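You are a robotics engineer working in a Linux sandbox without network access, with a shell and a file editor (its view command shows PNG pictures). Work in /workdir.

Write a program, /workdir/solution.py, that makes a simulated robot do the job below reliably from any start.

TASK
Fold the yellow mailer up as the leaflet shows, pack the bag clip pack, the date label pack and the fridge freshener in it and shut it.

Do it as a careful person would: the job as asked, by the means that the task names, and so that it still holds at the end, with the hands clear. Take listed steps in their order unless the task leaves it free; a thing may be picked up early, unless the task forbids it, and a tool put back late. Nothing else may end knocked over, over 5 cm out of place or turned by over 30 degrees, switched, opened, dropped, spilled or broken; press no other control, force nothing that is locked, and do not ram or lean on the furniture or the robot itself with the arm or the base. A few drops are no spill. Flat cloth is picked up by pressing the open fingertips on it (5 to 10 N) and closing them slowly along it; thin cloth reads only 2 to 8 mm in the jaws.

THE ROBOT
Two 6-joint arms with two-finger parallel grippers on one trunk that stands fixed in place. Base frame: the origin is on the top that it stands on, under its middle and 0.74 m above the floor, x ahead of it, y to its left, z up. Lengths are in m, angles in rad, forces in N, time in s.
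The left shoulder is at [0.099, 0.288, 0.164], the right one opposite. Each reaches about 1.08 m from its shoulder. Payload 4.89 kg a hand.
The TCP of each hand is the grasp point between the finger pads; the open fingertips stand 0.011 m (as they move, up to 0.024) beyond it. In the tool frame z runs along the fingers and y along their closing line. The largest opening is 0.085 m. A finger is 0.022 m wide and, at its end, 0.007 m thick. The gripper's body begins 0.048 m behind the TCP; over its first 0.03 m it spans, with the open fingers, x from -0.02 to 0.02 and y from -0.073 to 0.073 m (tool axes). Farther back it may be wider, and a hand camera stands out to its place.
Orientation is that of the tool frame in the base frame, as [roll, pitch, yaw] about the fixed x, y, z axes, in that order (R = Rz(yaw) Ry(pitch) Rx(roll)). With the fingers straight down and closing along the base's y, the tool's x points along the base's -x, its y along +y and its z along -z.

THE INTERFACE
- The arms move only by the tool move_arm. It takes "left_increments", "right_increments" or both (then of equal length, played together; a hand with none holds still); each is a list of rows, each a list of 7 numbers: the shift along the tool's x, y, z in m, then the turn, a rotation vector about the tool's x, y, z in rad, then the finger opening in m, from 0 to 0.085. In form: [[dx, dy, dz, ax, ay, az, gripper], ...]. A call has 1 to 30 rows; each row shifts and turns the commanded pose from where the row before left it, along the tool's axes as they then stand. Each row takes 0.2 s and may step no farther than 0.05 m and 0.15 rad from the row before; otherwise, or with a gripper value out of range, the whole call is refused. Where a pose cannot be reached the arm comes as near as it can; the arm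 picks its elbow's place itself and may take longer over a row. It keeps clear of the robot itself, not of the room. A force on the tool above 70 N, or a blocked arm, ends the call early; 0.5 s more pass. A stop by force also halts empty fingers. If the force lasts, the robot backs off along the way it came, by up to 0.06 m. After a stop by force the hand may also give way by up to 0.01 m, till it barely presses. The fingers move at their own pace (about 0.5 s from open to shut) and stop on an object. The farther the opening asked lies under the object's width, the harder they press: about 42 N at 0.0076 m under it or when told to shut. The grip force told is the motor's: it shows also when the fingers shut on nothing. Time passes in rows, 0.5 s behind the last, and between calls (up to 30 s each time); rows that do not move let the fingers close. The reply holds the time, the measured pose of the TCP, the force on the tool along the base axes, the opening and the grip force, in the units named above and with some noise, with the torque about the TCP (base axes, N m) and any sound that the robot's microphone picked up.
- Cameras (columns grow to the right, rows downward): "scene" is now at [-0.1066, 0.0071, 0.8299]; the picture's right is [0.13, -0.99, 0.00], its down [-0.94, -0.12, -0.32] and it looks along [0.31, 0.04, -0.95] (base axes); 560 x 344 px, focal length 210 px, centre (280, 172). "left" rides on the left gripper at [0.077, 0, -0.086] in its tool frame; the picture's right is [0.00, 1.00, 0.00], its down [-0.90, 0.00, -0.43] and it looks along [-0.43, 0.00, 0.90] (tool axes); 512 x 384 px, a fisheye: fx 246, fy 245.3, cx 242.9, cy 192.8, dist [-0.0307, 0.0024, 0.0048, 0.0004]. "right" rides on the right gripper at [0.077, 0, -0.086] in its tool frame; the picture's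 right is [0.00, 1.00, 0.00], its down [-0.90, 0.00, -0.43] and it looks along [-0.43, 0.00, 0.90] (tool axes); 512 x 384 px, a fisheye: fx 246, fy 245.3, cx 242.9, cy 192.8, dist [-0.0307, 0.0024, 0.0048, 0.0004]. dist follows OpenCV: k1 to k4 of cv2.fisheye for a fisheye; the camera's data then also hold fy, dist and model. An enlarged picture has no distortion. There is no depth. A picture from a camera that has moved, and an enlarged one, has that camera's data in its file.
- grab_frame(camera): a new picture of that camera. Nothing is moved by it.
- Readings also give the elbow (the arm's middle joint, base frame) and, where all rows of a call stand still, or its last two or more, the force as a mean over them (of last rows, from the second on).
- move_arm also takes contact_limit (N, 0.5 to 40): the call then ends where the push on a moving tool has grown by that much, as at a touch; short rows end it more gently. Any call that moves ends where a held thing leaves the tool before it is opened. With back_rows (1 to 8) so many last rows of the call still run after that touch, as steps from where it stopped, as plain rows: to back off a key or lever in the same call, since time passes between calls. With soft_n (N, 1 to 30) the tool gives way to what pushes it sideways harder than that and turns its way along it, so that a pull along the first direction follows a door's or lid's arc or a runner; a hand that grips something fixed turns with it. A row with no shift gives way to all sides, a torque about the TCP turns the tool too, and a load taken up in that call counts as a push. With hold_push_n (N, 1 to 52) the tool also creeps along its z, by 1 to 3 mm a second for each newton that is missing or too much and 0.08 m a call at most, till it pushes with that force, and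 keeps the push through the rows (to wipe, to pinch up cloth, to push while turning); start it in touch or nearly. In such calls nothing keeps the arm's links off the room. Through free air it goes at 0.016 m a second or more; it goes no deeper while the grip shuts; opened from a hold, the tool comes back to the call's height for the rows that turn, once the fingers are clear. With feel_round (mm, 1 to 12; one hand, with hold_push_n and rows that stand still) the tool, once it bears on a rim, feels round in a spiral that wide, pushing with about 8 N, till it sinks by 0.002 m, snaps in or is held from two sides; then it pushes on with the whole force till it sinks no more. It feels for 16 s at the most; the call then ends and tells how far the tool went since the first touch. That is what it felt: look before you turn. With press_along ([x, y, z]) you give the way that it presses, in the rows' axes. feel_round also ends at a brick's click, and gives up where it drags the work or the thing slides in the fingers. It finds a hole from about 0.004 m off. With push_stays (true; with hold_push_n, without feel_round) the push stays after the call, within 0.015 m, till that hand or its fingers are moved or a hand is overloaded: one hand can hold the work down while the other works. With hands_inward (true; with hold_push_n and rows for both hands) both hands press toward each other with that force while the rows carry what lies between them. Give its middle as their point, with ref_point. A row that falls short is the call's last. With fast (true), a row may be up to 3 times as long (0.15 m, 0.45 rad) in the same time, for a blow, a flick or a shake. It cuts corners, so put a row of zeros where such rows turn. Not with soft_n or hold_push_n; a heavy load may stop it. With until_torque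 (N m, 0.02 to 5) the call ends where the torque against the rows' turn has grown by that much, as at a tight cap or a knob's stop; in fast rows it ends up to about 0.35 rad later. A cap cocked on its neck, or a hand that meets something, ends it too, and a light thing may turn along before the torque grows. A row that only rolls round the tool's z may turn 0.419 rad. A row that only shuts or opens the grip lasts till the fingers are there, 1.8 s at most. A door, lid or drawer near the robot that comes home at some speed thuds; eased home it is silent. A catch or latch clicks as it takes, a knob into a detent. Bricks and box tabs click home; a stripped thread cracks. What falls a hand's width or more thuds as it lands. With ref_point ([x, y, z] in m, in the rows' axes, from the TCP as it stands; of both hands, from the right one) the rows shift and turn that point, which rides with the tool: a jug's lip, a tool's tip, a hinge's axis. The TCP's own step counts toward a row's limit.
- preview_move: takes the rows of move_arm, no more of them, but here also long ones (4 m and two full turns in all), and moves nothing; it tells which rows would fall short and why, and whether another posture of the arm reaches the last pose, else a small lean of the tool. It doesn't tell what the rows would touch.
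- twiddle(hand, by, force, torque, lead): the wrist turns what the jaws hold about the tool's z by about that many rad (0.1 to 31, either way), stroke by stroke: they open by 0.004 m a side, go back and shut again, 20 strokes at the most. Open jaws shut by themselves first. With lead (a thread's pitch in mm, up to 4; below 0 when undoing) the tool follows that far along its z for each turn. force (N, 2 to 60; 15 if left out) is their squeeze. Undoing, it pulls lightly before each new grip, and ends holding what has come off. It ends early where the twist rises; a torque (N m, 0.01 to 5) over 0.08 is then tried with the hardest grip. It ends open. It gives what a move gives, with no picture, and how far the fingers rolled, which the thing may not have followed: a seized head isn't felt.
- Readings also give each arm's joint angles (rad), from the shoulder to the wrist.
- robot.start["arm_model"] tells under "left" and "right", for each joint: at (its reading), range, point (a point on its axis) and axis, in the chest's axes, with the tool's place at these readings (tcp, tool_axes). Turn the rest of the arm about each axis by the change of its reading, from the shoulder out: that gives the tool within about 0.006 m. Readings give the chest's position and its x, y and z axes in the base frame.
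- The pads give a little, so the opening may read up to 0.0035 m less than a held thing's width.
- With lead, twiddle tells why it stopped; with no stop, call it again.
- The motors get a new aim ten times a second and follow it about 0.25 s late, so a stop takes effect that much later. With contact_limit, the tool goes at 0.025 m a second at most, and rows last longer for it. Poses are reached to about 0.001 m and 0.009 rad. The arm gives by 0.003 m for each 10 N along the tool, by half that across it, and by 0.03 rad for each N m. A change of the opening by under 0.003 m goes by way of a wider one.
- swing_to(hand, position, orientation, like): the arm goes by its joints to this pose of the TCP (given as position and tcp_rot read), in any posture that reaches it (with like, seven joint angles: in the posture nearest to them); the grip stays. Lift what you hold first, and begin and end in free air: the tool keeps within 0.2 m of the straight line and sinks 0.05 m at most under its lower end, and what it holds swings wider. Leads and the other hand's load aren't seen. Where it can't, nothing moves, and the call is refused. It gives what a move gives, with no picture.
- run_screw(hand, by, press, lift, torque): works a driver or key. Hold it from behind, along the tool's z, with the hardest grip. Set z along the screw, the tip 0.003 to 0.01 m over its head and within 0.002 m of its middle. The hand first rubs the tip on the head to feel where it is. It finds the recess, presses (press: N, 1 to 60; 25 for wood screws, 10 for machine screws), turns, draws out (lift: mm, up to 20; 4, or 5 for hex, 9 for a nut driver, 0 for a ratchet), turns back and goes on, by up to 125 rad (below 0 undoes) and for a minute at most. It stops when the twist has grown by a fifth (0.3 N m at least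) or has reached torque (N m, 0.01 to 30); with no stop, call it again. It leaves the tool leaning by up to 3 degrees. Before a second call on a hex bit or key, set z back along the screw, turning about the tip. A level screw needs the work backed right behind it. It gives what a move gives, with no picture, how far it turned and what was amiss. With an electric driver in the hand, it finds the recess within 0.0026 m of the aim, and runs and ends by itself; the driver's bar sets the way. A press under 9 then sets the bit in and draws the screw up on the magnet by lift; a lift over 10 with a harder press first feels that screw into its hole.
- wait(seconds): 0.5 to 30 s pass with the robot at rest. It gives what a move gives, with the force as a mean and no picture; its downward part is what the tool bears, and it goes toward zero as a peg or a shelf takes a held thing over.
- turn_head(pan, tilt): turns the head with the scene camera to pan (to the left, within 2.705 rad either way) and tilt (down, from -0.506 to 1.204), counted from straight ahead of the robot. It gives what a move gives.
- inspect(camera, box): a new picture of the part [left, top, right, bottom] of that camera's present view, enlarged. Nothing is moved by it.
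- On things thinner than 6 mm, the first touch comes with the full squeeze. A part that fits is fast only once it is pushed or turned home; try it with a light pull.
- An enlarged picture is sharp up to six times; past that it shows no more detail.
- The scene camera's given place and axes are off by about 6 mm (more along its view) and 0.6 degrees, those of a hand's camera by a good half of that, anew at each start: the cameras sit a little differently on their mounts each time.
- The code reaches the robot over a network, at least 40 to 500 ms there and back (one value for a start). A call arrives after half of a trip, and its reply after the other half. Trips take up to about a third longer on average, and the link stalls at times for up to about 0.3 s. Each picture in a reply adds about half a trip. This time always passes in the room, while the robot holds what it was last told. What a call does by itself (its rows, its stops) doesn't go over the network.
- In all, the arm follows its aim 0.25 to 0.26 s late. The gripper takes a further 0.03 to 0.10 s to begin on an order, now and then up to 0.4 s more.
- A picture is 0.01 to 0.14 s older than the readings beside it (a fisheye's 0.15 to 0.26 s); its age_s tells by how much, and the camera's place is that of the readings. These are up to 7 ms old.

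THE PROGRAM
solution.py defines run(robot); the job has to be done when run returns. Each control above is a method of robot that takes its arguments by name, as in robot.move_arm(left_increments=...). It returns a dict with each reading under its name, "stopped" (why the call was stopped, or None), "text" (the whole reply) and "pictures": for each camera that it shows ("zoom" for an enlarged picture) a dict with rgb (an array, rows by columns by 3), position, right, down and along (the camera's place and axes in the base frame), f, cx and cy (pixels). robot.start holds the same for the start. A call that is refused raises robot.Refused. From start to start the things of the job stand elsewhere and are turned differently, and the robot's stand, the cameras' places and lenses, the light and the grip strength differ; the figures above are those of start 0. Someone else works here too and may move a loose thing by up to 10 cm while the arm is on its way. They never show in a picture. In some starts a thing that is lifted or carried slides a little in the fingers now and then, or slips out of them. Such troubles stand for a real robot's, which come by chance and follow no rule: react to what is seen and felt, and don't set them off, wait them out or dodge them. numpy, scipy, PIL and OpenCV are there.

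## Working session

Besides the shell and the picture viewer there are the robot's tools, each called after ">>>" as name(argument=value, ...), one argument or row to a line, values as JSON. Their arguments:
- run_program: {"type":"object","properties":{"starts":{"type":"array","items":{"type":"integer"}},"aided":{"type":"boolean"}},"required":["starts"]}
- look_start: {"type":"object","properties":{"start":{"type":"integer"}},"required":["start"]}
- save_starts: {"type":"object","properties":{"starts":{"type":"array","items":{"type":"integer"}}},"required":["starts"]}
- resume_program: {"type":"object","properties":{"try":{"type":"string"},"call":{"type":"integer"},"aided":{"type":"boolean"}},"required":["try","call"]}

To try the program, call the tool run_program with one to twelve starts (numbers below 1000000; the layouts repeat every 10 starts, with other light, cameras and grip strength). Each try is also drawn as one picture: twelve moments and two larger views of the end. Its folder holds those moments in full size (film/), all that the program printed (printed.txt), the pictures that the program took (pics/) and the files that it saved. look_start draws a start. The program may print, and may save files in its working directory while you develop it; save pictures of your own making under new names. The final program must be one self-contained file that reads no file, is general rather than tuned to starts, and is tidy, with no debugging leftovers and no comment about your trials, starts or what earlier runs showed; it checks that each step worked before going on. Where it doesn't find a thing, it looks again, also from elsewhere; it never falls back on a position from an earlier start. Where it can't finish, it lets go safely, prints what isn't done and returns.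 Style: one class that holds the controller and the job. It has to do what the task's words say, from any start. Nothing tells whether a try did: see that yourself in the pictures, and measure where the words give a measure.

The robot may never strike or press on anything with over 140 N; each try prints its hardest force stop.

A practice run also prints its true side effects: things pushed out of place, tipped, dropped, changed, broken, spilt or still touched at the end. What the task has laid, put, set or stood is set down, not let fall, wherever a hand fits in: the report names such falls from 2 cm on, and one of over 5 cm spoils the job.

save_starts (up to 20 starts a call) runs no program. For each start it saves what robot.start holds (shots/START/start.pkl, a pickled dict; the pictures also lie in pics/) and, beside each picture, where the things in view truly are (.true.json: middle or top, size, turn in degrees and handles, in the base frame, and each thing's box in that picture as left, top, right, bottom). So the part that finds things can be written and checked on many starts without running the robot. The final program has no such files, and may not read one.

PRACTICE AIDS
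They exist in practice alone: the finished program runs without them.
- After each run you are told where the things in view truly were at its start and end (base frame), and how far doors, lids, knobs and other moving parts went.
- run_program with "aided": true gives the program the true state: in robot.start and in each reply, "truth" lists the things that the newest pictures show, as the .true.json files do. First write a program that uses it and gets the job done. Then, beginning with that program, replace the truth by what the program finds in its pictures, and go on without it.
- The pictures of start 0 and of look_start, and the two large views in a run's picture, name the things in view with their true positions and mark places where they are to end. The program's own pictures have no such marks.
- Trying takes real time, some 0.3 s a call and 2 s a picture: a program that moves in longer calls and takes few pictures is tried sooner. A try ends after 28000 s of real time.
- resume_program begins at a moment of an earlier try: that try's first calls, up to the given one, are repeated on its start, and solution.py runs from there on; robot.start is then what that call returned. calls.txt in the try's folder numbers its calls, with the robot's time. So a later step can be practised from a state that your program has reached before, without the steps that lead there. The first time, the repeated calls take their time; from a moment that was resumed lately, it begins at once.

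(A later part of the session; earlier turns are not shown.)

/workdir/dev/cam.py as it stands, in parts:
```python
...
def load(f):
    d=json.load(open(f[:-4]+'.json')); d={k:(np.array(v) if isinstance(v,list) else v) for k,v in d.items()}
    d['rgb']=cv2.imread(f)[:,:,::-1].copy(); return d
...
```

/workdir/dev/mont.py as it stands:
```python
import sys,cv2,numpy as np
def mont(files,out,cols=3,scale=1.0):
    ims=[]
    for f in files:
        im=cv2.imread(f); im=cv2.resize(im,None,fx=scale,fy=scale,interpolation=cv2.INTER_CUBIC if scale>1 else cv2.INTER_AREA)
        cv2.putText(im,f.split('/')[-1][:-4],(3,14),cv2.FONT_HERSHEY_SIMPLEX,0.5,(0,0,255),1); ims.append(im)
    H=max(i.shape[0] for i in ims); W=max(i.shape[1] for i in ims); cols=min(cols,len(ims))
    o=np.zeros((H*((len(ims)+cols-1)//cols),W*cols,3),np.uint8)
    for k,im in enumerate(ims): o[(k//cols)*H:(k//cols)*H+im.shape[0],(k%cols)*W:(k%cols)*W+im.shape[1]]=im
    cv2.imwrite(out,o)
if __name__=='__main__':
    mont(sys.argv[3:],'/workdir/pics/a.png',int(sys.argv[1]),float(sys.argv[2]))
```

```bash
cd /workdir; cat dev/dry.py dev/dr.sh dev/lib.py dev/room.py dev/cam.py dev/ed.py dev/last.sh dev/cn.sh; ls runs | tail -30; nproc; free -g
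```

```text
"""kinematic dry run: python3 dev/dry.py START"""
import os,sys,pickle
os.environ['START']=sys.argv[1]; os.makedirs('/tmp/d'+sys.argv[1],exist_ok=True); os.chdir('/tmp/d'+sys.argv[1])
exec(open('/workdir/solution.py').read())
class Fake:
    def __init__(s):
        s.start=pickle.load(open('/workdir/shots/%d/start.pkl'%(START%10),'rb')); s.now=dict(s.start); s.job=None; s.calls=0
    def move_arm(s,**k):
        n=dict(s.now); n['stopped']=None; n['text']=''; s.calls+=1; worst=(9,)
        count=0
        for h in HANDS:
            rows=k.get(h+'_increments')
            if not rows: continue
            p=np.array(n[h+'_position']); R=Rotation.from_euler('xyz',n[h+'_tcp_rot']).as_matrix(); count=len(rows)
            for r in rows:
                assert np.linalg.norm(r[:3])<=0.05 and np.linalg.norm(r[3:6])<=0.15,r
                p=p+R@r[:3]; R=R@Rotation.from_rotvec(r[3:6]).as_matrix(); q=joints_for(h,p+TIP*R[:,2],R)
                assert q is not None
                if len([1 for x in HANDS if k.get(x+'_increments')])==1:
                    c=s.job.clearances(h,q,r[6],s.job.arm(OTHER[h]),np.concatenate([s.job.room,[[0,0,0]]]))[:5]
                    worst=min(worst,(round(c.min(),3),'lim self mast other room'.split()[c.argmin()],h))
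            n[h+'_position']=p; n[h+'_tcp_rot']=Rotation.from_matrix(R).as_euler('xyz'); n[h+'_joint angles']=np.insert(q,2,0); n[h+'_gripper_width']=r[6]
            n[h+'_wrist_force']=[0,0,0]
        if worst[0]<0.005: print('  tight',n['clock'],[f.name for f in __import__('traceback').extract_stack()[::-1] if f.name not in ('move','go','go_both','follow','move_arm')][:2],worst)
        n['clock']=round(n['clock']+0.2*count+0.8,2); s.now=n; return n
    def grab_frame(s,**k): return {}
Dev.holds=lambda s,h,n: True
Dev.press=lambda s,h,pose,newtons=0: s.go(h,pose)
Dev.save=lambda s: None
Dev.locate=lambda s,*a,**k: None
_sd=MailerJob.set_down
Dev.set_down=lambda s,*a: _sd(s,*a) or True
_i=Dev.__init__
def init(s,robot): _i(s,robot); robot.job=s
Dev.__init__=init
F=Fake(); t=time.time()
try: run(F)
finally: print('clock',F.now['clock'],'calls',F.calls,'cpu %.1f'%(time.time()-t),F.job.place,{k[:4]:v for k,v in F.job.packs.items()})
cd /workdir; export OMP_NUM_THREADS=1 OPENBLAS_NUM_THREADS=1
echo $* | tr ' ' '\n' | xargs -P2 -I{} sh -c 'python3 dev/dry.py {} > /tmp/o{}.txt 2>&1'
for s in $*; do echo == $s; grep -h "${G:-STROKE\|FAIL}" /tmp/d$s/log.txt | cut -c1-220; grep -v ^FAIL /tmp/o$s.txt | tail -4 | cut -c1-220; done
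import sys,glob,pickle,numpy as np
sys.path.insert(0,'/workdir/dev')
exec(''.join(open(f).read() for f in sorted(glob.glob('/workdir/src/*.py'))))
np.set_printoptions(precision=3, suppress=True, linewidth=200)
from room import room_points
class R:
    start=pickle.load(open('/workdir/shots/5/start.pkl','rb'))
def job(place,start=7,**cr):
    j=MailerJob(R()); j.place=np.array(place,float); j.room=room_points(start); j.table=(-.14,.58,-.87,.48); return j
def gaps(j,hand,pose,other=None):
    """joints,self,mast,other,room | card vs links, card vs hand body"""
    q=joints_for(hand,*pose[:2])
    if q is None: return None
    o=j.arm(OTHER[hand],other or j.rest_poses(OTHER[hand])[0])
    c=j.clearances(hand,q,pose[2],o,j.room)[:5]
    arm=arm_at(hand,q,pose[2])[2]; pts=j.obstacles(packs=False)[:-len(j.room)-1]
    if not len(pts): return np.round(np.r_[c,1,1]*1000).astype(int)
    return np.round(np.r_[c,point_gap(tuple(p[:8] for p in arm),pts),point_gap(tuple(p[[8,9,12]] for p in arm),pts)]*1000).astype(int)
def hand_sd(pose,P):
    """approx signed distance (m) of points to gripper+camera; pose = shut-tip pose"""
    tip,tool,op=pose if len(pose)==3 else (*pose,0.0)
    L=(P-tip)@tool*1000; x,y,d=L[:,0],abs(L[:,1]),-L[:,2]; h=op*500; sh=tips_short(op)*1000 if op>.012 else 0
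    dd=d-sh*np.clip((93-d)/50,0,1)
    yo=np.interp(dd,(0,6,7,48,93,105,125,300),(7.5,7.5,13,31,64,64,40,40))+h*np.interp(dd,(45,93,105),(1,.25,0))
    yi=np.where(d<75,np.interp(dd,(38,75),(h,max(4,.3*h))),-99)
    xo=np.interp(dd,(38,41,88,91),(11,19.5,19.5,37.5))
    def box(*q):
        q=np.array(q); return np.linalg.norm(np.maximum(q,0),axis=0)+np.minimum(q.max(0),0)
    g=box(abs(x)-xo,y-yo,yi-y,-dd,d-300)
    c=box(abs(x-67)-32,y-18,112-d,d-150)
    return np.minimum(g,c)/1000
def dense(outline,step=.004):
    from matplotlib.path import Path
    o=np.array(outline); G=np.stack(np.meshgrid(np.arange(o[:,0].min(),o[:,0].max(),step*2),np.arange(o[:,1].min(),o[:,1].max(),step*2)),-1).reshape(-1,2)
    G=G[[cv2.pointPolygonTest((o*1000).astype(np.float32),tuple(map(float,g*1000)),False)>0 for g in G]]
    F=np.concatenate([outline_points(outline,step),G]); return np.c_[F,np.zeros(len(F))]
def dense(outline,step=.004):
    o=np.array(outline); G=np.stack(np.meshgrid(np.arange(o[:,0].min(),o[:,0].max(),step*2),np.arange(o[:,1].min(),o[:,1].max(),step*2)),-1).reshape(-1,2)
    G=G[[cv2.pointPolygonTest((o*1000).astype(np.float32),tuple(map(float,g*1000)),False)>0 for g in G]].reshape(-1,2)
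    F=np.concatenate([outline_points(outline,step),G]); return np.c_[F,np.zeros(len(F))]
DENSE={n:dense(p[3]) for n,p in PANELS.items()}
def pts(cr,*names):
    F=panel_frames((0,0,0),{**FLAT,**cr}); return np.concatenate([DENSE[n]@F[n][0].T+F[n][1] for n in names or F])
def sd(pose,cr,*names): return int(round(hand_sd(pose,pts(cr,*names)).min()*1000-1.5))
import json,numpy as np
from scipy.spatial.transform import Rotation
def room_points(n):
    """leaflet + wall from the truth, for dry runs"""
    L={5:(0.427,-0.448,-101),6:(0.469,-0.49,-102),7:(0.343,-0.623,-104),8:(0.444,-0.553,-101)}
    if n%10 not in L: return np.zeros((0,3))
    x,y,a=L[n%10]; R=Rotation.from_euler('z',a,degrees=True).as_matrix()
    P=[(u,v,z) for u in np.linspace(-.21,.21,12) for z in np.linspace(0.01,.265,8) for v in (-.0965+z*0.35,.0965-z*0.35)]
    W=[({7:0.60}.get(n%10,0.63),y,z) for y in np.arange(-0.5,0.6,0.05) for z in np.arange(0.05,0.7,0.05)]
    return np.concatenate([np.array(P)@R.T+(x,y,0),W])
import numpy as np,cv2,json
def load(f):
    d=json.load(open(f[:-4]+'.json')); d={k:(np.array(v) if isinstance(v,list) else v) for k,v in d.items()}
    d['rgb']=cv2.imread(f)[:,:,::-1].copy(); return d
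def project(pic,P):
    q=(np.asarray(P,float)-pic['position'])@np.column_stack([pic['right'],pic['down'],pic['along']])
    if 'dist' in pic:
        r=np.hypot(q[...,0],q[...,1])+1e-12; t=np.arctan2(r,q[...,2]); k=pic['dist']
        s=t*(1+k[0]*t**2+k[1]*t**4+k[2]*t**6+k[3]*t**8)/r
        return np.stack([pic['cx']+pic['f']*s*q[...,0],pic['cy']+pic['fy']*s*q[...,1]],-1)
    z=np.maximum(q[...,2],1e-6)
    return np.stack([pic['cx']+pic['f']*q[...,0]/z,pic['cy']+pic['f']*q[...,1]/z],-1)
def rect(pic,c,yaw,xr,yr,res,z=0.003):
    X,Y=np.meshgrid(np.arange(xr[0],xr[1],res),np.arange(yr[1],yr[0],-res))
    P=np.stack([c[0]+X*np.cos(yaw)-Y*np.sin(yaw),c[1]+X*np.sin(yaw)+Y*np.cos(yaw),X*0+z],-1)
    uv=project(pic,P).astype(np.float32)-0.5
    return cv2.remap(pic['rgb'],uv[...,0],uv[...,1],cv2.INTER_CUBIC)
def sub(f,a,b,n=1):
    s=open('/workdir/'+f).read(); assert a in s,(f,a); open('/workdir/'+f,'w').write(s.replace(a,b) if n==0 else s.replace(a,b,n))
def between(f,a,b,new):
    s=open('/workdir/'+f).read(); i=s.index(a); j=s.index(b,i+1) if b else len(s); open('/workdir/'+f,'w').write(s[:i]+new+s[j:])
d=$(ls -d /workdir/runs/*/ | tail -1); echo $d; tail -${1:-60} $d/log.txt | cut -c1-330
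# call number of a clock in a run
grep " $2 s " /workdir/runs/$1*/calls.txt | head -1
032_start5
033_start5
034_start5
035_start5
036_start5
037_start5
038_start5
039_start5
040_start5
041_start5
042_start5
043_start5
044_start5
045_start5
046_start5
047_start5
048_start5
049_start5
050_start5
051_start5
052_start5
053_start5
054_start5
055_start5
056_start5
057_start5
058_start5
059_start5
060_start5
061_start5
2
               total        used        free      shared  buff/cache   available
Mem:               3           0           3           0           0           3
Swap:              0           0           0
```

```bash
cd /workdir && python3 - <<'E'
import json,pickle
d=json.load(open('shots/5/pics/000_scene.true.json')) if __import__('os').path.exists('shots/5/pics/000_scene.true.json') else None
import glob
print(glob.glob('shots/5/**',recursive=True))
if d:
    T=d if isinstance(d,list) else d
    print(json.dumps(T)[:3000])
E
cat runs/061_start5/log.txt | grep -v " travel \| bear_down \| lean_on \| press \| scoop " | cut -c1-200 | head -150
```

```text
['shots/5/', 'shots/5/start.pkl', 'shots/5/pics', 'shots/5/pics/000_scene.png', 'shots/5/pics/000_left.json', 'shots/5/pics/000_left.png', 'shots/5/pics/000_scene.json', 'shots/5/pics/000_scene.true.json', 'shots/5/pics/000_right.true.json', 'shots/5/pics/000_right.png', 'shots/5/pics/000_left.true.json', 'shots/5/pics/000_right.json']
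{"time_s": 0.0, "things": [{"name": "yellow mailer", "centre": [0.193, -0.019, 0.002], "size": [0.206, 0.113, 0.003], "yaw": -72.0, "tilt": 0, "foot_top_z": [0.0, 0.003], "box": [227, 161, 282, 209]}, {"name": "bag clip pack", "centre": [0.088, 0.272, 0.009], "size": [0.1, 0.045, 0.018], "yaw": -177.0, "tilt": 0, "foot_top_z": [0.0, 0.018], "box": [187, 218, 201, 248]}, {"name": "yellow mailer inside", "top": [0.197, -0.018, 0.003], "size": [0.162, 0.086], "yaw": -72.0}, {"name": "date label pack", "centre": [0.251, 0.233, 0.008], "size": [0.085, 0.05, 0.016], "yaw": -133.0, "tilt": 0, "foot_top_z": [0.0, 0.016], "box": [179, 182, 204, 201]}, {"name": "fridge freshener", "centre": [0.109, -0.266, 0.009], "size": [0.075, 0.045, 0.017], "yaw": -61.0, "tilt": 0, "foot_top_z": [0.0, 0.017], "box": [306, 171, 326, 192]}, {"name": "yellow mailer right lid wing", "centre": [0.405, -0.077, 0.002], "handles": [[0.423, -0.101, 0.002]], "moves": "turns", "axis": [-0.95, -0.3, 0.0], "pivot": [0.395, -0.051, 0.002], "now": 0.0, "shut_open": [90.0, 0.0], "box": [242, 131, 259, 149]}, {"name": "yellow mailer tuck flap", "centre": [0.453, 0.063, 0.002], "handles": [[0.477, 0.071, 0.002]], "moves": "turns", "axis": [0.3, -0.95, 0.0], "pivot": [0.421, 0.053, 0.002], "now": -0.0, "shut_open": [90.0, 0.0], "box": [201, 126, 239, 155]}, {"name": "yellow mailer lid", "centre": [0.369, 0.037, 0.002], "moves": "turns", "axis": [0.3, -0.95, 0.0], "pivot": [0.317, 0.02, 0.002], "now": -0.0, "shut_open": [90.0, 0.0], "box": [206, 134, 254, 174]}, {"name": "yellow mailer right back ear", "centre": [0.318, -0.111, 0.002], "handles": [[0.321, -0.13, 0.002]], "moves": "turns", "axis": [-0.95, -0.3, 0.0], "pivot": [0.313, -0.086, 0.002], "now": 0.0, "shut_open": [90.0, 0.0], "box": [256, 146, 274, 160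]}, {"name": "yellow mailer back wall", "centre": [0.282, 0.009, 0.002], "moves": "turns", "axis": [0.3, -0.95, 0.0], "pivot": [0.247, -0.002, 0.002], "now": -0.0, "shut_open": [90.0, 0.0], "box": [218, 149, 265, 187]}, {"name": "yellow mailer left lid wing", "centre": [0.333, 0.15, 0.002], "handles": [[0.334, 0.181, 0.002]], "moves": "turns", "axis": [0.95, 0.3, 0.0], "pivot": [0.34, 0.124, 0.002], "now": 0.0, "shut_open": [90.0, 0.0], "box": [197, 157, 219, 176]}, {"name": "yellow mailer right wall top", "centre": [0.248, -0.19, 0.002], "moves": "turns", "axis": [-0.95, -0.3, 0.0], "pivot": [0.247, -0.187, 0.002], "now": 0.0, "shut_open": [90.0, 0.0], "box": [280, 151, 296, 169]}, {"name": "yellow mailer right outer wall", "centre": [0.236, -0.152, 0.002], "moves": "turns", "axis": [-0.95, -0.3, 0.0], "pivot": [0.225, -0.117, 0.002], "now": -0.0, "shut_open": [90.0, 0.0], "box": [266, 151, 295, 179]}, {"name": "yellow mailer right inner wall", "centre": [0.26, -0.228, 0.002], "handles": [[0.268, -0.255, 0.002]], "moves": "turns", "axis": [-0.95, -0.3, 0.0], "pivot": [0.249, -0.194, 0.002], "now": 0.0, "shut_open": [90.0, 0.0], "box": [281, 143, 308, 168]}, {"name": "mailer leafle
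resumed 572.4 572.4
573.7 unpinch r [101  -2  28] e [-0.4 -0.2 -0.1] F [0 0 0] w35.4  
575.2 unpinch r [103  -3  94] e [ 2.  -1.5  0.9] F [0 0 0] w35.4  
582.5 lead l [-98   1  29] e [ 1.3  1.2 -0.8] F [0 0 1] w9.6/25N  
583.8 unpinch l [-98   1  29] e [-0.   0.1 -0. ] F [-1 -1  1] w35.6  
585.4 unpinch l [-100   -1   94] e [-1.4 -1.9 -0.1] F [0 0 1] w35.6  
  TRUTH locate M[2. 1. 2.]/-90.0/t0 Ltop=79 Linn=100 Lout=90 Lfe=90 Lbe=90 Lwin=-9 lid=-14 front=83 back=83 Rtop=78
#### MARK at lid clock 585.4
599.2 take r [ 113 -250   25] e [1.3 0.5 1. ] F [1 0 0] w72.2  
601.1 take r [ 111 -252    0] e [-0.7 -0.5  0.4] F [1 0 0] w72.2  
602.4 take r [ 111 -252    1] e [-0.  -0.   0.1] F [ 1 -1  0] w49.6/19N  
604.1 take r [ 110 -252   46] e [-1.7 -0.6  0.9] F [0 0 0] w49.6/19N  
   (going on)
612.5 set_down r [-1  4 14] e [-0.6 -1.   0.6] F [0 0 0] w49.6/20N  
614.6 set_down r [0 4 4] e [-0.4 -1.   8.5] F [-1  0  1] w49.6/19N  6 (right hand): the force on the tool changed by as much as was asked; the commanded pose now lies on the row's line, as far along a
615.9 set_down r [0 4 4] e [0. 0. 0.] F [0 0 0] w62.3  
618.0 set_down r [  0   4 111] e [ 0.2 -0.2  0.6] F [0 0 0] w62.3  
  TRUTH packed M[0. 0. 2.]/-90.0/t0 lid=-14 back=83 Ltop=79 front=83 Rtop=78 Linn=100 Rinn=101 Lout=90 Lbe=90 Rout=90
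PARK fridge freshener None
   (going on)
644.6 drag_pack l [239 -51  17] e [ 0.5 -0.2  3.5] F [ 2 -3 11] w0.0  
645.7 release l [237 -50  18] e [-1.1  0.9 -0.7] F [-1  0  0] w0.0  
647.1 release l [237 -50  70] e [-0.3 -0.2  1.4] F [0 0 1] w0.0  
PARK drag fridge freshener [  0.109  -0.266 -61.   ] [  0.186  -0.241 -61.   ]
652.4 take l [241 -51  24] e [ 1.9 -0.5 -0.8] F [0 0 0] w67.4  
654.2 take l [238 -51   2] e [-0.9 -0.5  0.8] F [0 0 0] w67.4  
655.5 take l [238 -50   2] e [-0.   0.3  0.5] F [-1  0  1] w44.9/20N  
657.2 take l [239 -49  45] e [ 0.8  1.4 -1.9] F [ 0  0 -1] w44.9/20N  
677.0 set_down l [-1  5 29] e [-1.2  0.4 -0.8] F [ 0  1 -1] w44.9/20N  
678.9 set_down l [-2  5 21] e [-1.5  0.1  8.8] F [0 1 2] w44.9/20N  5 (left hand): the force on the tool changed 
680.2 set_down l [-2  4 21] e [-0.  -0.7  0.1] F [1 0 0] w57.0  
682.0 set_down l [ -1   5 114] e [0.8 1.2 2. ] F [0 1 0] w57.0  
  TRUTH packed M[0. 0. 2.]/-90.0/t0 lid=-14 back=83 Ltop=79 Rtop=78 front=83 Linn=100 Rinn=101 Lout=90 Lbe=90 Rbe=90
702.4 take r [-238 -271   25] e [ 0.5  0.2 -0.1] F [-1  0 -1] w67.8  
704.2 take r [-239 -270    2] e [0.3 1.1 0.7] F [0 0 0] w67.8  
705.5 take r [-239 -270    2] e [ 0.  -0.1  0.3] F [0 0 0] w44.4/19N  
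707.2 take r [-239 -270   48] e [-0.  -0.4  0.7] F [ 0  0 -1] w44.4/20N  
   (going on)
727.3 set_down r [ 0  4 45] e [ 0.4 -1.4 -1.6] F [0 0 0] w44.4/19N  
729.1 set_down r [ 1  5 38] e [ 0.6 -0.   9.2] F [0 0 1] w44.4/19N  5 (right hand): the force on the tool changed
730.5 set_down r [ 1  3 38] e [ 0.6 -1.5  0.1] F [-1  1  0] w57.6  
732.2 set_down r [  1   4 111] e [ 0.2  0.9 -1.2] F [ 1 -1  0] w57.6  
  TRUTH packed M[0. 0. 2.]/-90.0/t0 lid=-14 back=83 Rtop=78 front=83 Ltop=79 Rinn=101 Linn=100 Rout=90 Rbe=90 Lout=90
  TRUTH locate M[0. 0. 2.]/-90.0/t0 lid=-14 back=83 Rtop=78 front=83 Ltop=79 Rinn=101 Linn=100 Rout=90 Rbe=90 Lout=90
#### MARK filled clock 732.2
752.3 fold_wing r [135  64 130] e [ 0.3  0.3 -3. ] F [2 1 0] w0.0 H[-2 -1 16] 
  TRUTH wing M[ 1. -1.  3.]/-91.0/t1 Ltop=79 Rwin=20 Linn=100 Lout=90 Lfe=91 Lbe=90 Lwin=-9 Rtop=78 Rbe=90 front=83 Rout=90
755.1 fold_wing r [108  38 145] e [ 1.1 -1.2 -0. ] F [ 2  1 -1] w0.0 H[-4 -2 16] 
  TRUTH wing M[ 2. -3.  4.]/-92.0/t1 Ltop=79 Rwin=72 Linn=100 Lout=90 Lfe=91 Lbe=91 Lwin=-9 Rtop=78 Rbe=90 front=83
759.0 fold_wing r [ 54  74 134] e [-0.8 -0.9  0.3] F [ 1 -1  0] w0.0 H[-1 -2 16] 
  TRUTH wing M[ 2. -2.  2.]/-92.0/t0 Ltop=79 Rwin=172 Linn=100 Lout=90 Lfe=90 lid=-20 Lbe=90 Lwin=-9 Rtop=78 back=83
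762.4 fold_wing r [143  79 184] e [ 0.5  0.2 -1.5] F [0 0 0] w0.0 H[-1 -1 16] 
  TRUTH locate M[ 2. -2.  2.]/-92.0/t0 Ltop=79 Linn=100 Lout=90 Lfe=90 Lbe=90 Rwin=93 Lwin=-9 front=83 back=83 lid=-14 Rtop=78
#### MARK wing clock 762.4
765.8 release l [-104  -18   74] e [ 0.4 -1.5  0.4] F [-1  0  0] w56.8  
766.9 release l [-105  -16  106] e [-1.3  1.2  2.2] F [0 0 0] w56.8  
784.3 fold_wing l [-134   63  131] e [ 0.5  0.1 -1. ] F [-1  1 -2] w0.0 H[ 4 -4 17] 
  TRUTH wing M[-1. -1.  2.]/-91.0/t0 Rtop=78 Lwin=23 Rinn=102 Rout=90 Rfe=90 Rwin=93 Rbe=91 Ltop=79 Lbe=90 front=83 Lout=90
787.2 fold_wing l [-106   40  144] e [ 0.3  0.5 -1. ] F [-3  1 -1] w0.0 H[ 3 -4 18] 
  TRUTH wing M[-1. -2.  2.]/-90.0/t1 Rtop=78 Lwin=78 Rinn=102 Rout=90 Rfe=90 Rwin=93 Rbe=91 Ltop=79 Lbe=90 front=83
791.0 fold_wing l [-53  75 134] e [ 1.6  1.  -0.2] F [ 0 -1  1] w0.0 H[ 1 -3 18] 
  TRUTH wing M[-1. -1.  2.]/-90.0/t0 Rtop=78 Lwin=172 Rinn=102 Rout=90 Rfe=90 lid=-21 Rbe=90 Rwin=93 Ltop=79 back=83
794.5 fold_wing l [-143   77  186] e [-0.6 -0.9  0.8] F [1 1 0] w0.0 H[ 2 -3 17] 
  TRUTH locate M[-2. -1.  2.]/-90.0/t0 Rtop=78 Rinn=102 Rout=90 Rfe=90 Rbe=90 Rwin=93 Lwin=93 front=83 back=83 lid=-11 Ltop=79
#### MARK wings clock 794.5
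803.5 fold_flap l [  0 108 207] e [ 0.4 -1.3  0.3] F [1 1 0] w40.4 H[ 1 -3 18] 
805.0 squeeze l [  0 108 207] e [-0.  0. -0.] F [ 0 -1  0] w2.9/20N H[ 2 -2 18] 
809.1 fold_flap l [  1  98 176] e [0.9 0.3 2.1] F [ 0 -2  4] w3.1/20N H[ 1  0 15] 
  TRUTH flap M[-0.  3.  2.]/-91.0/t0 flap=103 Rtop=78 Rinn=102 Rout=90 Rfe=90 lid=-25 Rbe=90 Rwin=93 Lwin=93 front=83 back=83
811.9 fold_flap l [  0  99 200] e [ 0.4 -0.3  1.7] F [0 2 5] w3.1/20N H[ 1  0 16] 
813.8 fold_flap l [  0  99 199] e [ 0.4 -0.6  1.6] F [-1  0  0] w50.9 H[ 1  1 15] 
815.1 fold_flap l [ -1  71 249] e [-2.   1.4 -2.7] F [-1  1 -1] w50.9 H[ 1  1 14] 
  TRUTH locate M[-0.  3.  2.]/-91.0/t0 Rtop=78 Rinn=102 Rout=90 Rfe=90 flap=52 Rbe=90 Rwin=93 front=83 lid=-11 back=83 Lwin=93
#### MARK flap clock 815.1
829.6 shut_lid l [  0  40 185] e [-0.4  0.6  1.4] F [0 0 1] w44.9 H[ 1  0 15] 
  TRUTH closing M[0. 0. 2.]/-91.0/t0 Rtop=78 flap=62 Rout=90 Rinn=102 Rwin=93 Rfe=90 Rbe=90 lid=16 Lwin=93 front=83 back=83 Ltop=79
833.4 shut_lid l [  0  -6 140] e [ 0.5 -0.9 -1.3] F [ 0 -2  3] w45.5 H[ 0 -1 16] 
  TRUTH closing M[0. 0. 2.]/-91.0/t0 Rtop=78 flap=101 Rwin=93 lid=38 Rout=90 Rinn=102 Rfe=90 Rbe=90 Lwin=93 front=83 Ltop=78 back=88
836.1 shut_lid l [  1 -14 124] e [ 0.5 -2.2 -0.2] F [-1 -2  3] w45.5/2N H[ 1  0 15] 
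  TRUTH closing M[0. 0. 2.]/-91.0/t0 Rtop=78 Rwin=93 flap=106 lid=48 Rout=90 Rinn=102 Rfe=90 Rbe=90 Lwin=93 front=83 Ltop=78 back=88
839.1 shut_lid l [  0 -16 111] e [ 0.4 -1.2 -0.3] F [ 0 -1  3] w45.7/4N H[ 1  0 15] 
  TRUTH closing M[0. 0. 2.]/-91.0/t0 flap=114 Rwin=93 Rtop=78 lid=50 Rout=90 Rinn=102 Rfe=90 Rbe=90 front=83 Lwin=93 Ltop=78 back=89
841.5 shut_lid l [  0 -28  99] e [0.4 0.1 0.1] F [-1  0  3] w45.8/4N H[ 2  0 16] 
  TRUTH closing M[0. 0. 2.]/-91.0/t0 Rtop=78 flap=105 Rwin=93 lid=60 Rout=90 Rinn=102 Rfe=90 Rbe=90 front=83 Lwin=93 Ltop=78 back=91
   (going on)
846.4 shut_lid l [  0 -33  96] e [0.  2.1 1.5] F [2 1 3] w44.3 H[ 0 -3 15] 
846.4 shut_lid l [  0 -33  96] e [0.  2.1 1.5] F [2 1 3] w44.3 H[ 0 -3 15] 
  TRUTH closing M[-1. -1.  2.]/-91.0/t0 Rtop=78 Rwin=93 lid=70 flap=100 Rinn=102 Rout=90 Rfe=90 Rbe=90 front=83 Lwin=93 Ltop=78 back=91
849.4 shut_lid l [  0 -36  80] e [-0.3  1.3  1.2] F [0 0 3] w44.3 H[ 1 -3 14] 
  TRUTH closing M[-1. -1.  2.]/-91.0/t0 Rtop=78 lid=89 Rwin=93 Rinn=102 Rout=90 Rfe=90 flap=90 front=83 Rbe=90 back=91 Ltop=78 Lwin=93
851.1 shut_lid l [  0 -36  76] e [-0.5  2.1  1.4] F [0 1 6] w44.1 H[ 2 -1 15] 
  TRUTH pressed M[-1. -1.  2.]/-91.0/t0 Rtop=78 lid=91 Rwin=93 Rinn=102 Rout=90 Rfe=90 flap=88 front=83 Rbe=90 back=91 Ltop=78 Lwin=93
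856.2 shut_lid l [ -1 -38 155] e [-0.6 -0.1  0.3] F [0 0 1] w44.2 H[-1 -3 14] 
  TRUTH let go M[-1. -1.  2.]/-91.0/t0 Rtop=78 Rwin=93 Rout=90 Rinn=102 Rfe=90 Rbe=90 lid=91 flap=88 front=83 back=91 Ltop=78 Lwin=93
858.4 release r [104 -15  71] e [ 0.4 -0.6 -1.9] F [0 1 0] w56.3  
859.7 release r [105 -17 152] e [ 0.6 -1.7  0.7] F [-1  0  0] w56.3  
  TRUTH locate M[-1. -1.  2.]/-91.0/t0 Rtop=78 lid=91 Rwin=93 Rinn=102 Rfe=90 Rout=90 flap=88 front=83 Rbe=90 Ltop=78 Lwin=93 back=91 Lfe=90 Linn=102 Lout=90
#### MARK shut clock 859.7
```

```bash
cd /workdir && df -h . | tail -1; ls runs/061_start5 runs/061_start5/pics | head -30; python3 - <<'E'
import json,glob,pickle
for s in range(10):
    for f in sorted(glob.glob('shots/%d/pics/*.true.json'%s)):
        for t in json.load(open(f))['things']:
            if 'mailer ' not in t['name'] and t['name']!='yellow mailer' or 'leaflet' in t['name']:
                if 'scene' in f or 'leaflet' in t['name']: print(s,f[-16:-10],t['name'],t.get('centre'),t.get('size'),t.get('yaw'),t.get('tilt'),t.get('box'))
E
```

```text
/dev/vda        252G  1.8G   80G   3% /
runs/061_start5:
calls.txt
film
film.png
log.txt
pics
printed.txt
solution.py
state.pkl

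runs/061_start5/pics:
333_left.json
333_left.png
334_right.json
334_right.png
335_scene.json
335_scene.png
338_right.json
338_right.png
350_left.json
350_left.png
351_right.json
351_right.png
356_left.json
356_left.png
363_left.json
363_left.png
365_left.json
365_left.png
378_left.json
0 _scene bag clip pack [0.227, -0.279, 0.009] [0.1, 0.045, 0.018] 176.0 0 [353, 154, 367, 179]
0 _scene date label pack [0.047, -0.17, 0.008] [0.085, 0.05, 0.016] 105.0 0 [319, 198, 344, 214]
1 _scene bag clip pack [0.133, -0.245, 0.009] [0.1, 0.045, 0.018] 42.0 0 [344, 226, 372, 257]
1 _scene date label pack [0.261, -0.181, 0.008] [0.085, 0.05, 0.016] 174.0 0 [334, 195, 350, 218]
1 _scene fridge freshener [0.259, 0.446, 0.009] [0.075, 0.045, 0.017] -126.0 0 None
2 _scene bag clip pack [0.32, -0.263, 0.009] [0.1, 0.045, 0.018] 91.0 0 [343, 119, 376, 134]
2 _scene date label pack [0.007, -0.228, 0.008] [0.085, 0.05, 0.016] 171.0 0 [348, 206, 368, 238]
2 _scene fridge freshener [0.165, 0.285, 0.009] [0.075, 0.045, 0.017] -110.0 0 [175, 161, 204, 183]
3 _scene bag clip pack [0.182, -0.338, 0.009] [0.1, 0.045, 0.018] -71.0 0 [371, 225, 403, 243]
3 _scene date label pack [0.053, -0.198, 0.008] [0.085, 0.05, 0.016] -74.0 0 [333, 255, 362, 273]
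3 _scene fridge freshener [0.287, 0.451, 0.009] [0.075, 0.045, 0.017] 50.0 0 None
4 _scene bag clip pack [0.087, -0.101, 0.009] [0.1, 0.045, 0.018] 25.0 0 [300, 222, 321, 251]
4 _scene date label pack [0.105, -0.245, 0.008] [0.085, 0.05, 0.016] -137.0 0 [335, 223, 360, 249]
4 _scene fridge freshener [0.279, 0.497, 0.009] [0.075, 0.045, 0.017] 130.0 0 None
5 0_left mailer leaflet [0.427, -0.448, 0.133] [0.42, 0.193, 0.265] -101.0 0 [-27, 53, 20, 153]
5 _right mailer leaflet [0.427, -0.448, 0.133] [0.42, 0.193, 0.265] -101.0 0 [-29, -18, 156, 215]
5 _scene bag clip pack [0.088, 0.272, 0.009] [0.1, 0.045, 0.018] -177.0 0 [187, 218, 201, 248]
5 _scene date label pack [0.251, 0.233, 0.008] [0.085, 0.05, 0.016] -133.0 0 [179, 182, 204, 201]
5 _scene fridge freshener [0.109, -0.266, 0.009] [0.075, 0.045, 0.017] -61.0 0 [306, 171, 326, 192]
5 _scene mailer leaflet [0.427, -0.448, 0.133] [0.42, 0.193, 0.265] -101.0 0 [278, 57, 334, 135]
6 0_left mailer leaflet [0.469, -0.49, 0.133] [0.42, 0.193, 0.265] -102.0 0 [-29, 71, 51, 183]
6 _right mailer leaflet [0.469, -0.49, 0.133] [0.42, 0.193, 0.265] -102.0 0 [-18, 31, 256, 362]
6 _scene bag clip pack [0.002, 0.188, 0.009] [0.1, 0.045, 0.018] -103.0 0 [221, 199, 249, 218]
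6 _scene date label pack [0.151, 0.232, 0.008] [0.085, 0.05, 0.016] -128.0 0 [219, 161, 242, 183]
6 _scene fridge freshener [0.231, -0.327, 0.009] [0.075, 0.045, 0.017] -81.0 0 [354, 159, 375, 171]
6 _scene mailer leaflet [0.469, -0.49, 0.133] [0.42, 0.193, 0.265] -102.0 0 [348, 58, 494, 148]
7 0_left mailer leaflet [0.343, -0.623, 0.133] [0.42, 0.193, 0.265] -104.0 0 [-27, 56, 82, 255]
7 _right mailer leaflet [0.343, -0.623, 0.133] [0.42, 0.193, 0.265] -104.0 0 [159, 62, 507, 362]
7 _scene bag clip pack [0.198, 0.066, 0.009] [0.1, 0.045, 0.018] -108.0 0 [198, 189, 228, 208]
7 _scene date label pack [0.177, 0.257, 0.008] [0.085, 0.05, 0.016] 135.0 0 [154, 218, 179, 245]
7 _scene fridge freshener [-0.013, -0.657, 0.009] [0.075, 0.045, 0.017] -106.0 0 [386, 143, 410, 159]
7 _scene mailer leaflet [0.343, -0.623, 0.133] [0.42, 0.193, 0.265] -104.0 0 [287, 43, 395, 113]
8 0_left mailer leaflet [0.444, -0.553, 0.133] [0.42, 0.193, 0.265] -101.0 0 [-29, 61, 37, 176]
8 _right mailer leaflet [0.444, -0.553, 0.133] [0.42, 0.193, 0.265] -101.0 0 [-29, -7, 464, 176]
8 _scene bag clip pack [0.041, 0.141, 0.009] [0.1, 0.045, 0.018] -61.0 0 [222, 194, 256, 220]
8 _scene date label pack [0.154, 0.31, 0.008] [0.085, 0.05, 0.016] -151.0 0 [181, 157, 205, 184]
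8 _scene fridge freshener [0.196, -0.426, 0.009] [0.075, 0.045, 0.017] 176.0 0 None
8 _scene mailer leaflet [0.444, -0.553, 0.133] [0.42, 0.193, 0.265] -101.0 0 [376, 28, 504, 145]
9 _scene bag clip pack [0.078, -0.279, 0.009] [0.1, 0.045, 0.018] 113.0 0 [334, 182, 363, 204]
9 _scene date label pack [0.217, -0.343, 0.008] [0.085, 0.05, 0.016] 121.0 0 [346, 152, 365, 169]
9 _scene fridge freshener [0.183, 0.369, 0.009] [0.075, 0.045, 0.017] 88.0 0 [168, 171, 190, 184]
```

```bash
cd /workdir && python3 dev/mont.py 2 1.6 shots/0/pics/000_scene.png shots/1/pics/000_scene.png shots/5/pics/000_scene.png shots/7/pics/000_scene.png
```

```text
(no output)
```

View /workdir/pics/a.png

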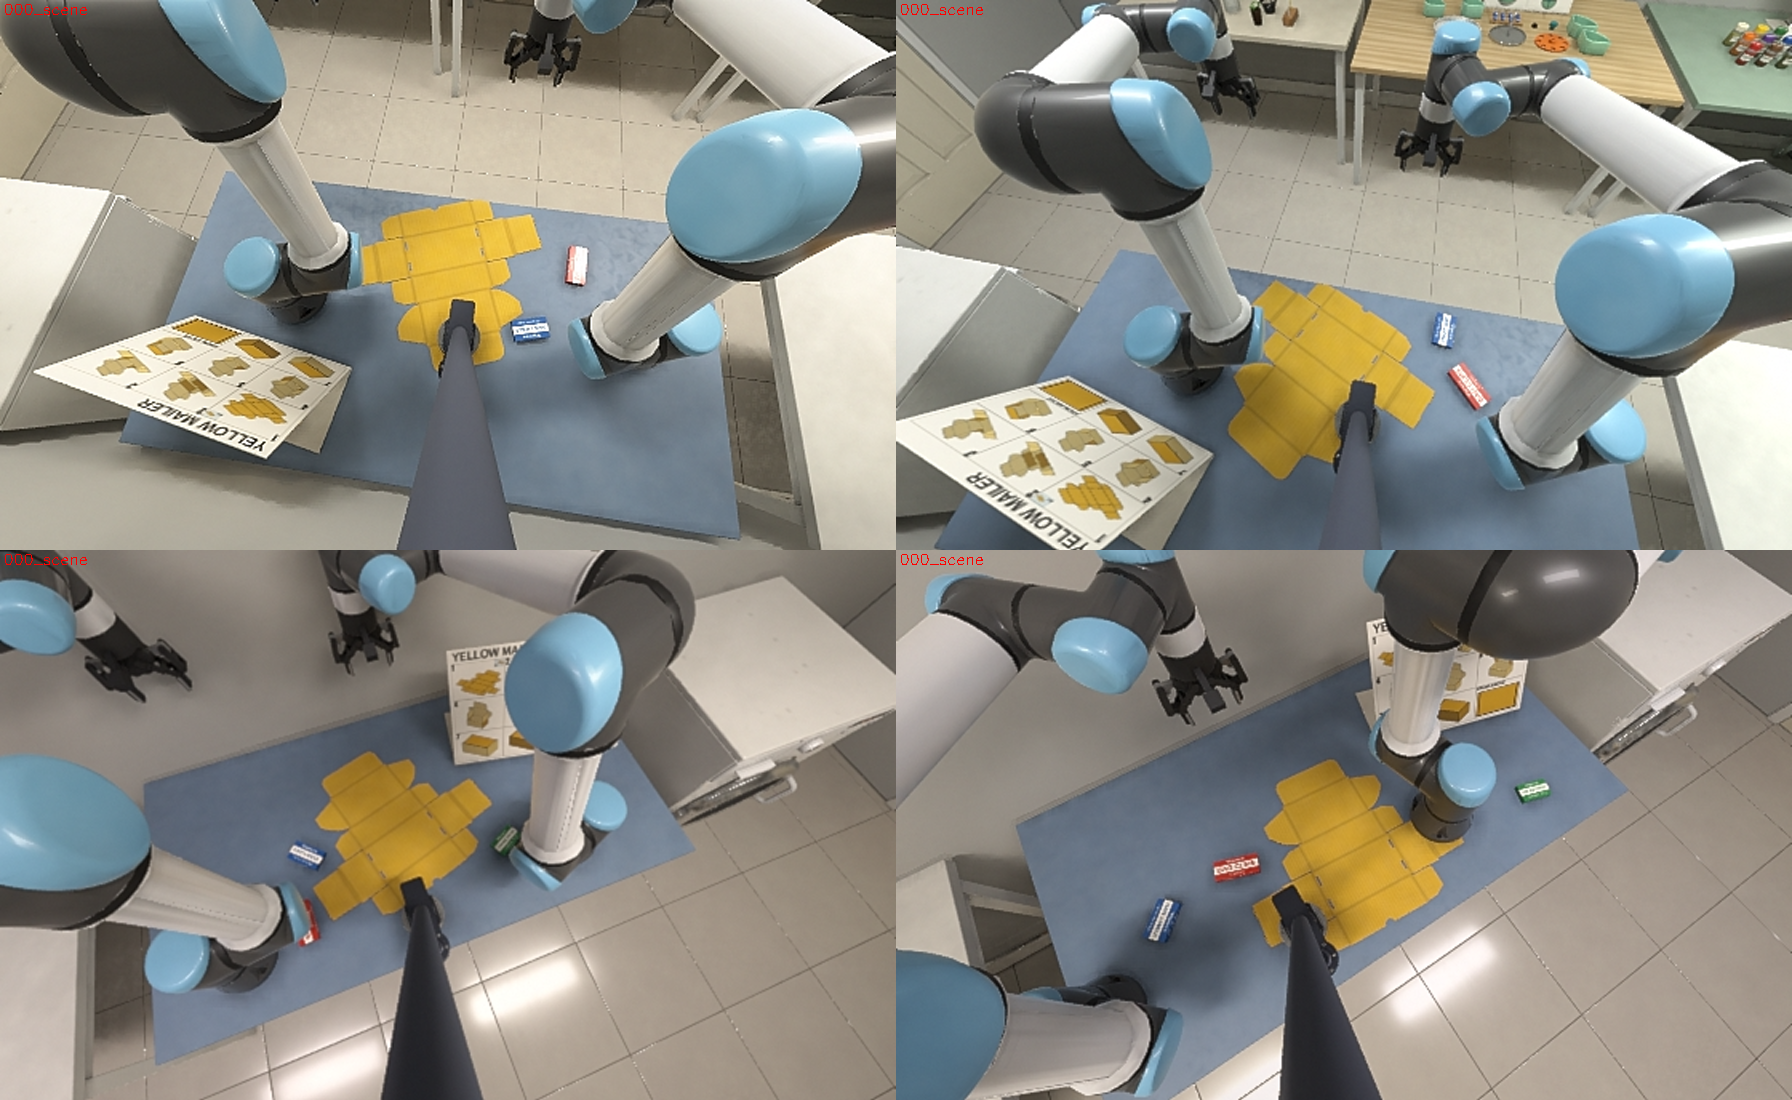

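```bash
cd /workdir && ls runs/041_start5/pics/*.png | tr '\n' ' ' | sed 's#runs/041_start5/pics/##g'; echo; ls runs/060_start5/pics/*.png | sed 's#.*/##' | tr '\n' ' '; echo;  ls runs/061_start5/pics/*.png | sed 's#.*/##' | tr '\n' ' '; cat runs/061_start5/pics/333_left.json
```

```text
056_left.png 057_right.png 058_scene.png 065_left.png 066_right.png 067_scene.png 074_left.png 075_right.png 076_scene.png 091_left.png 093_left.png 094_right.png 095_scene.png 100_left.png 102_left.png 103_right.png 104_scene.png 119_left.png 121_left.png 122_right.png 124_scene.png 137_left.png 139_left.png 141_left.png 142_right.png 143_scene.png 149_left.png 151_left.png 152_right.png 153_scene.png 167_left.png 169_right.png 170_scene.png 177_right.png 179_left.png 180_right.png 181_scene.png 184_right.png 186_left.png 187_right.png 188_scene.png 199_right.png 201_left.png 202_right.png 203_scene.png 208_right.png 210_right.png 212_left.png 213_right.png 214_scene.png 
259_left.png 260_right.png 261_scene.png 265_left.png 271_left.png 285_left.png 287_left.png 288_right.png 289_scene.png 294_left.png 297_left.png 301_left.png 302_right.png 303_scene.png 307_left.png 311_left.png 319_left.png 328_left.png 329_right.png 330_scene.png 
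333_left.png 334_right.png 335_scene.png 338_right.png 350_left.png 351_right.png 356_left.png 363_left.png 365_left.png 378_left.png 379_right.png 385_right.png 399_left.png 400_right.png 401_left.png 402_right.png 403_scene.png 409_right.png 411_right.png 413_right.png 415_left.png 416_right.png 417_scene.png 425_left.png 427_left.png 429_left.png 431_left.png 432_right.png 433_scene.png 438_left.png 442_left.png 443_right.png 444_scene.png 448_left.png 450_left.png 452_left.png 454_left.png 456_left.png 460_left.png 462_left.png 464_left.png 466_left.png 470_left.png 471_right.png 472_scene.png {"position": [0.1632, 0.1005, 0.2085], "right": [0.0036, 1.0, -0.0006], "down": [0.923, -0.0031, 0.385], "along": [0.385, -0.0019, -0.923], "f": 246.0, "cx": 242.9, "cy": 192.8, "fy": 245.3, "dist": [-0.0307, 0.0024, 0.0048, 0.0004], "model": "fisheye", "age_s": 0.206}
```

```bash
cd /workdir && P=runs/041_start5/pics; python3 dev/mont.py 3 1.2 $P/074_left.png $P/075_right.png $P/076_scene.png $P/141_left.png $P/142_right.png $P/143_scene.png $P/186_left.png $P/187_right.png $P/188_scene.png $P/212_left.png $P/213_right.png $P/214_scene.png
```

```text
(no output)
```

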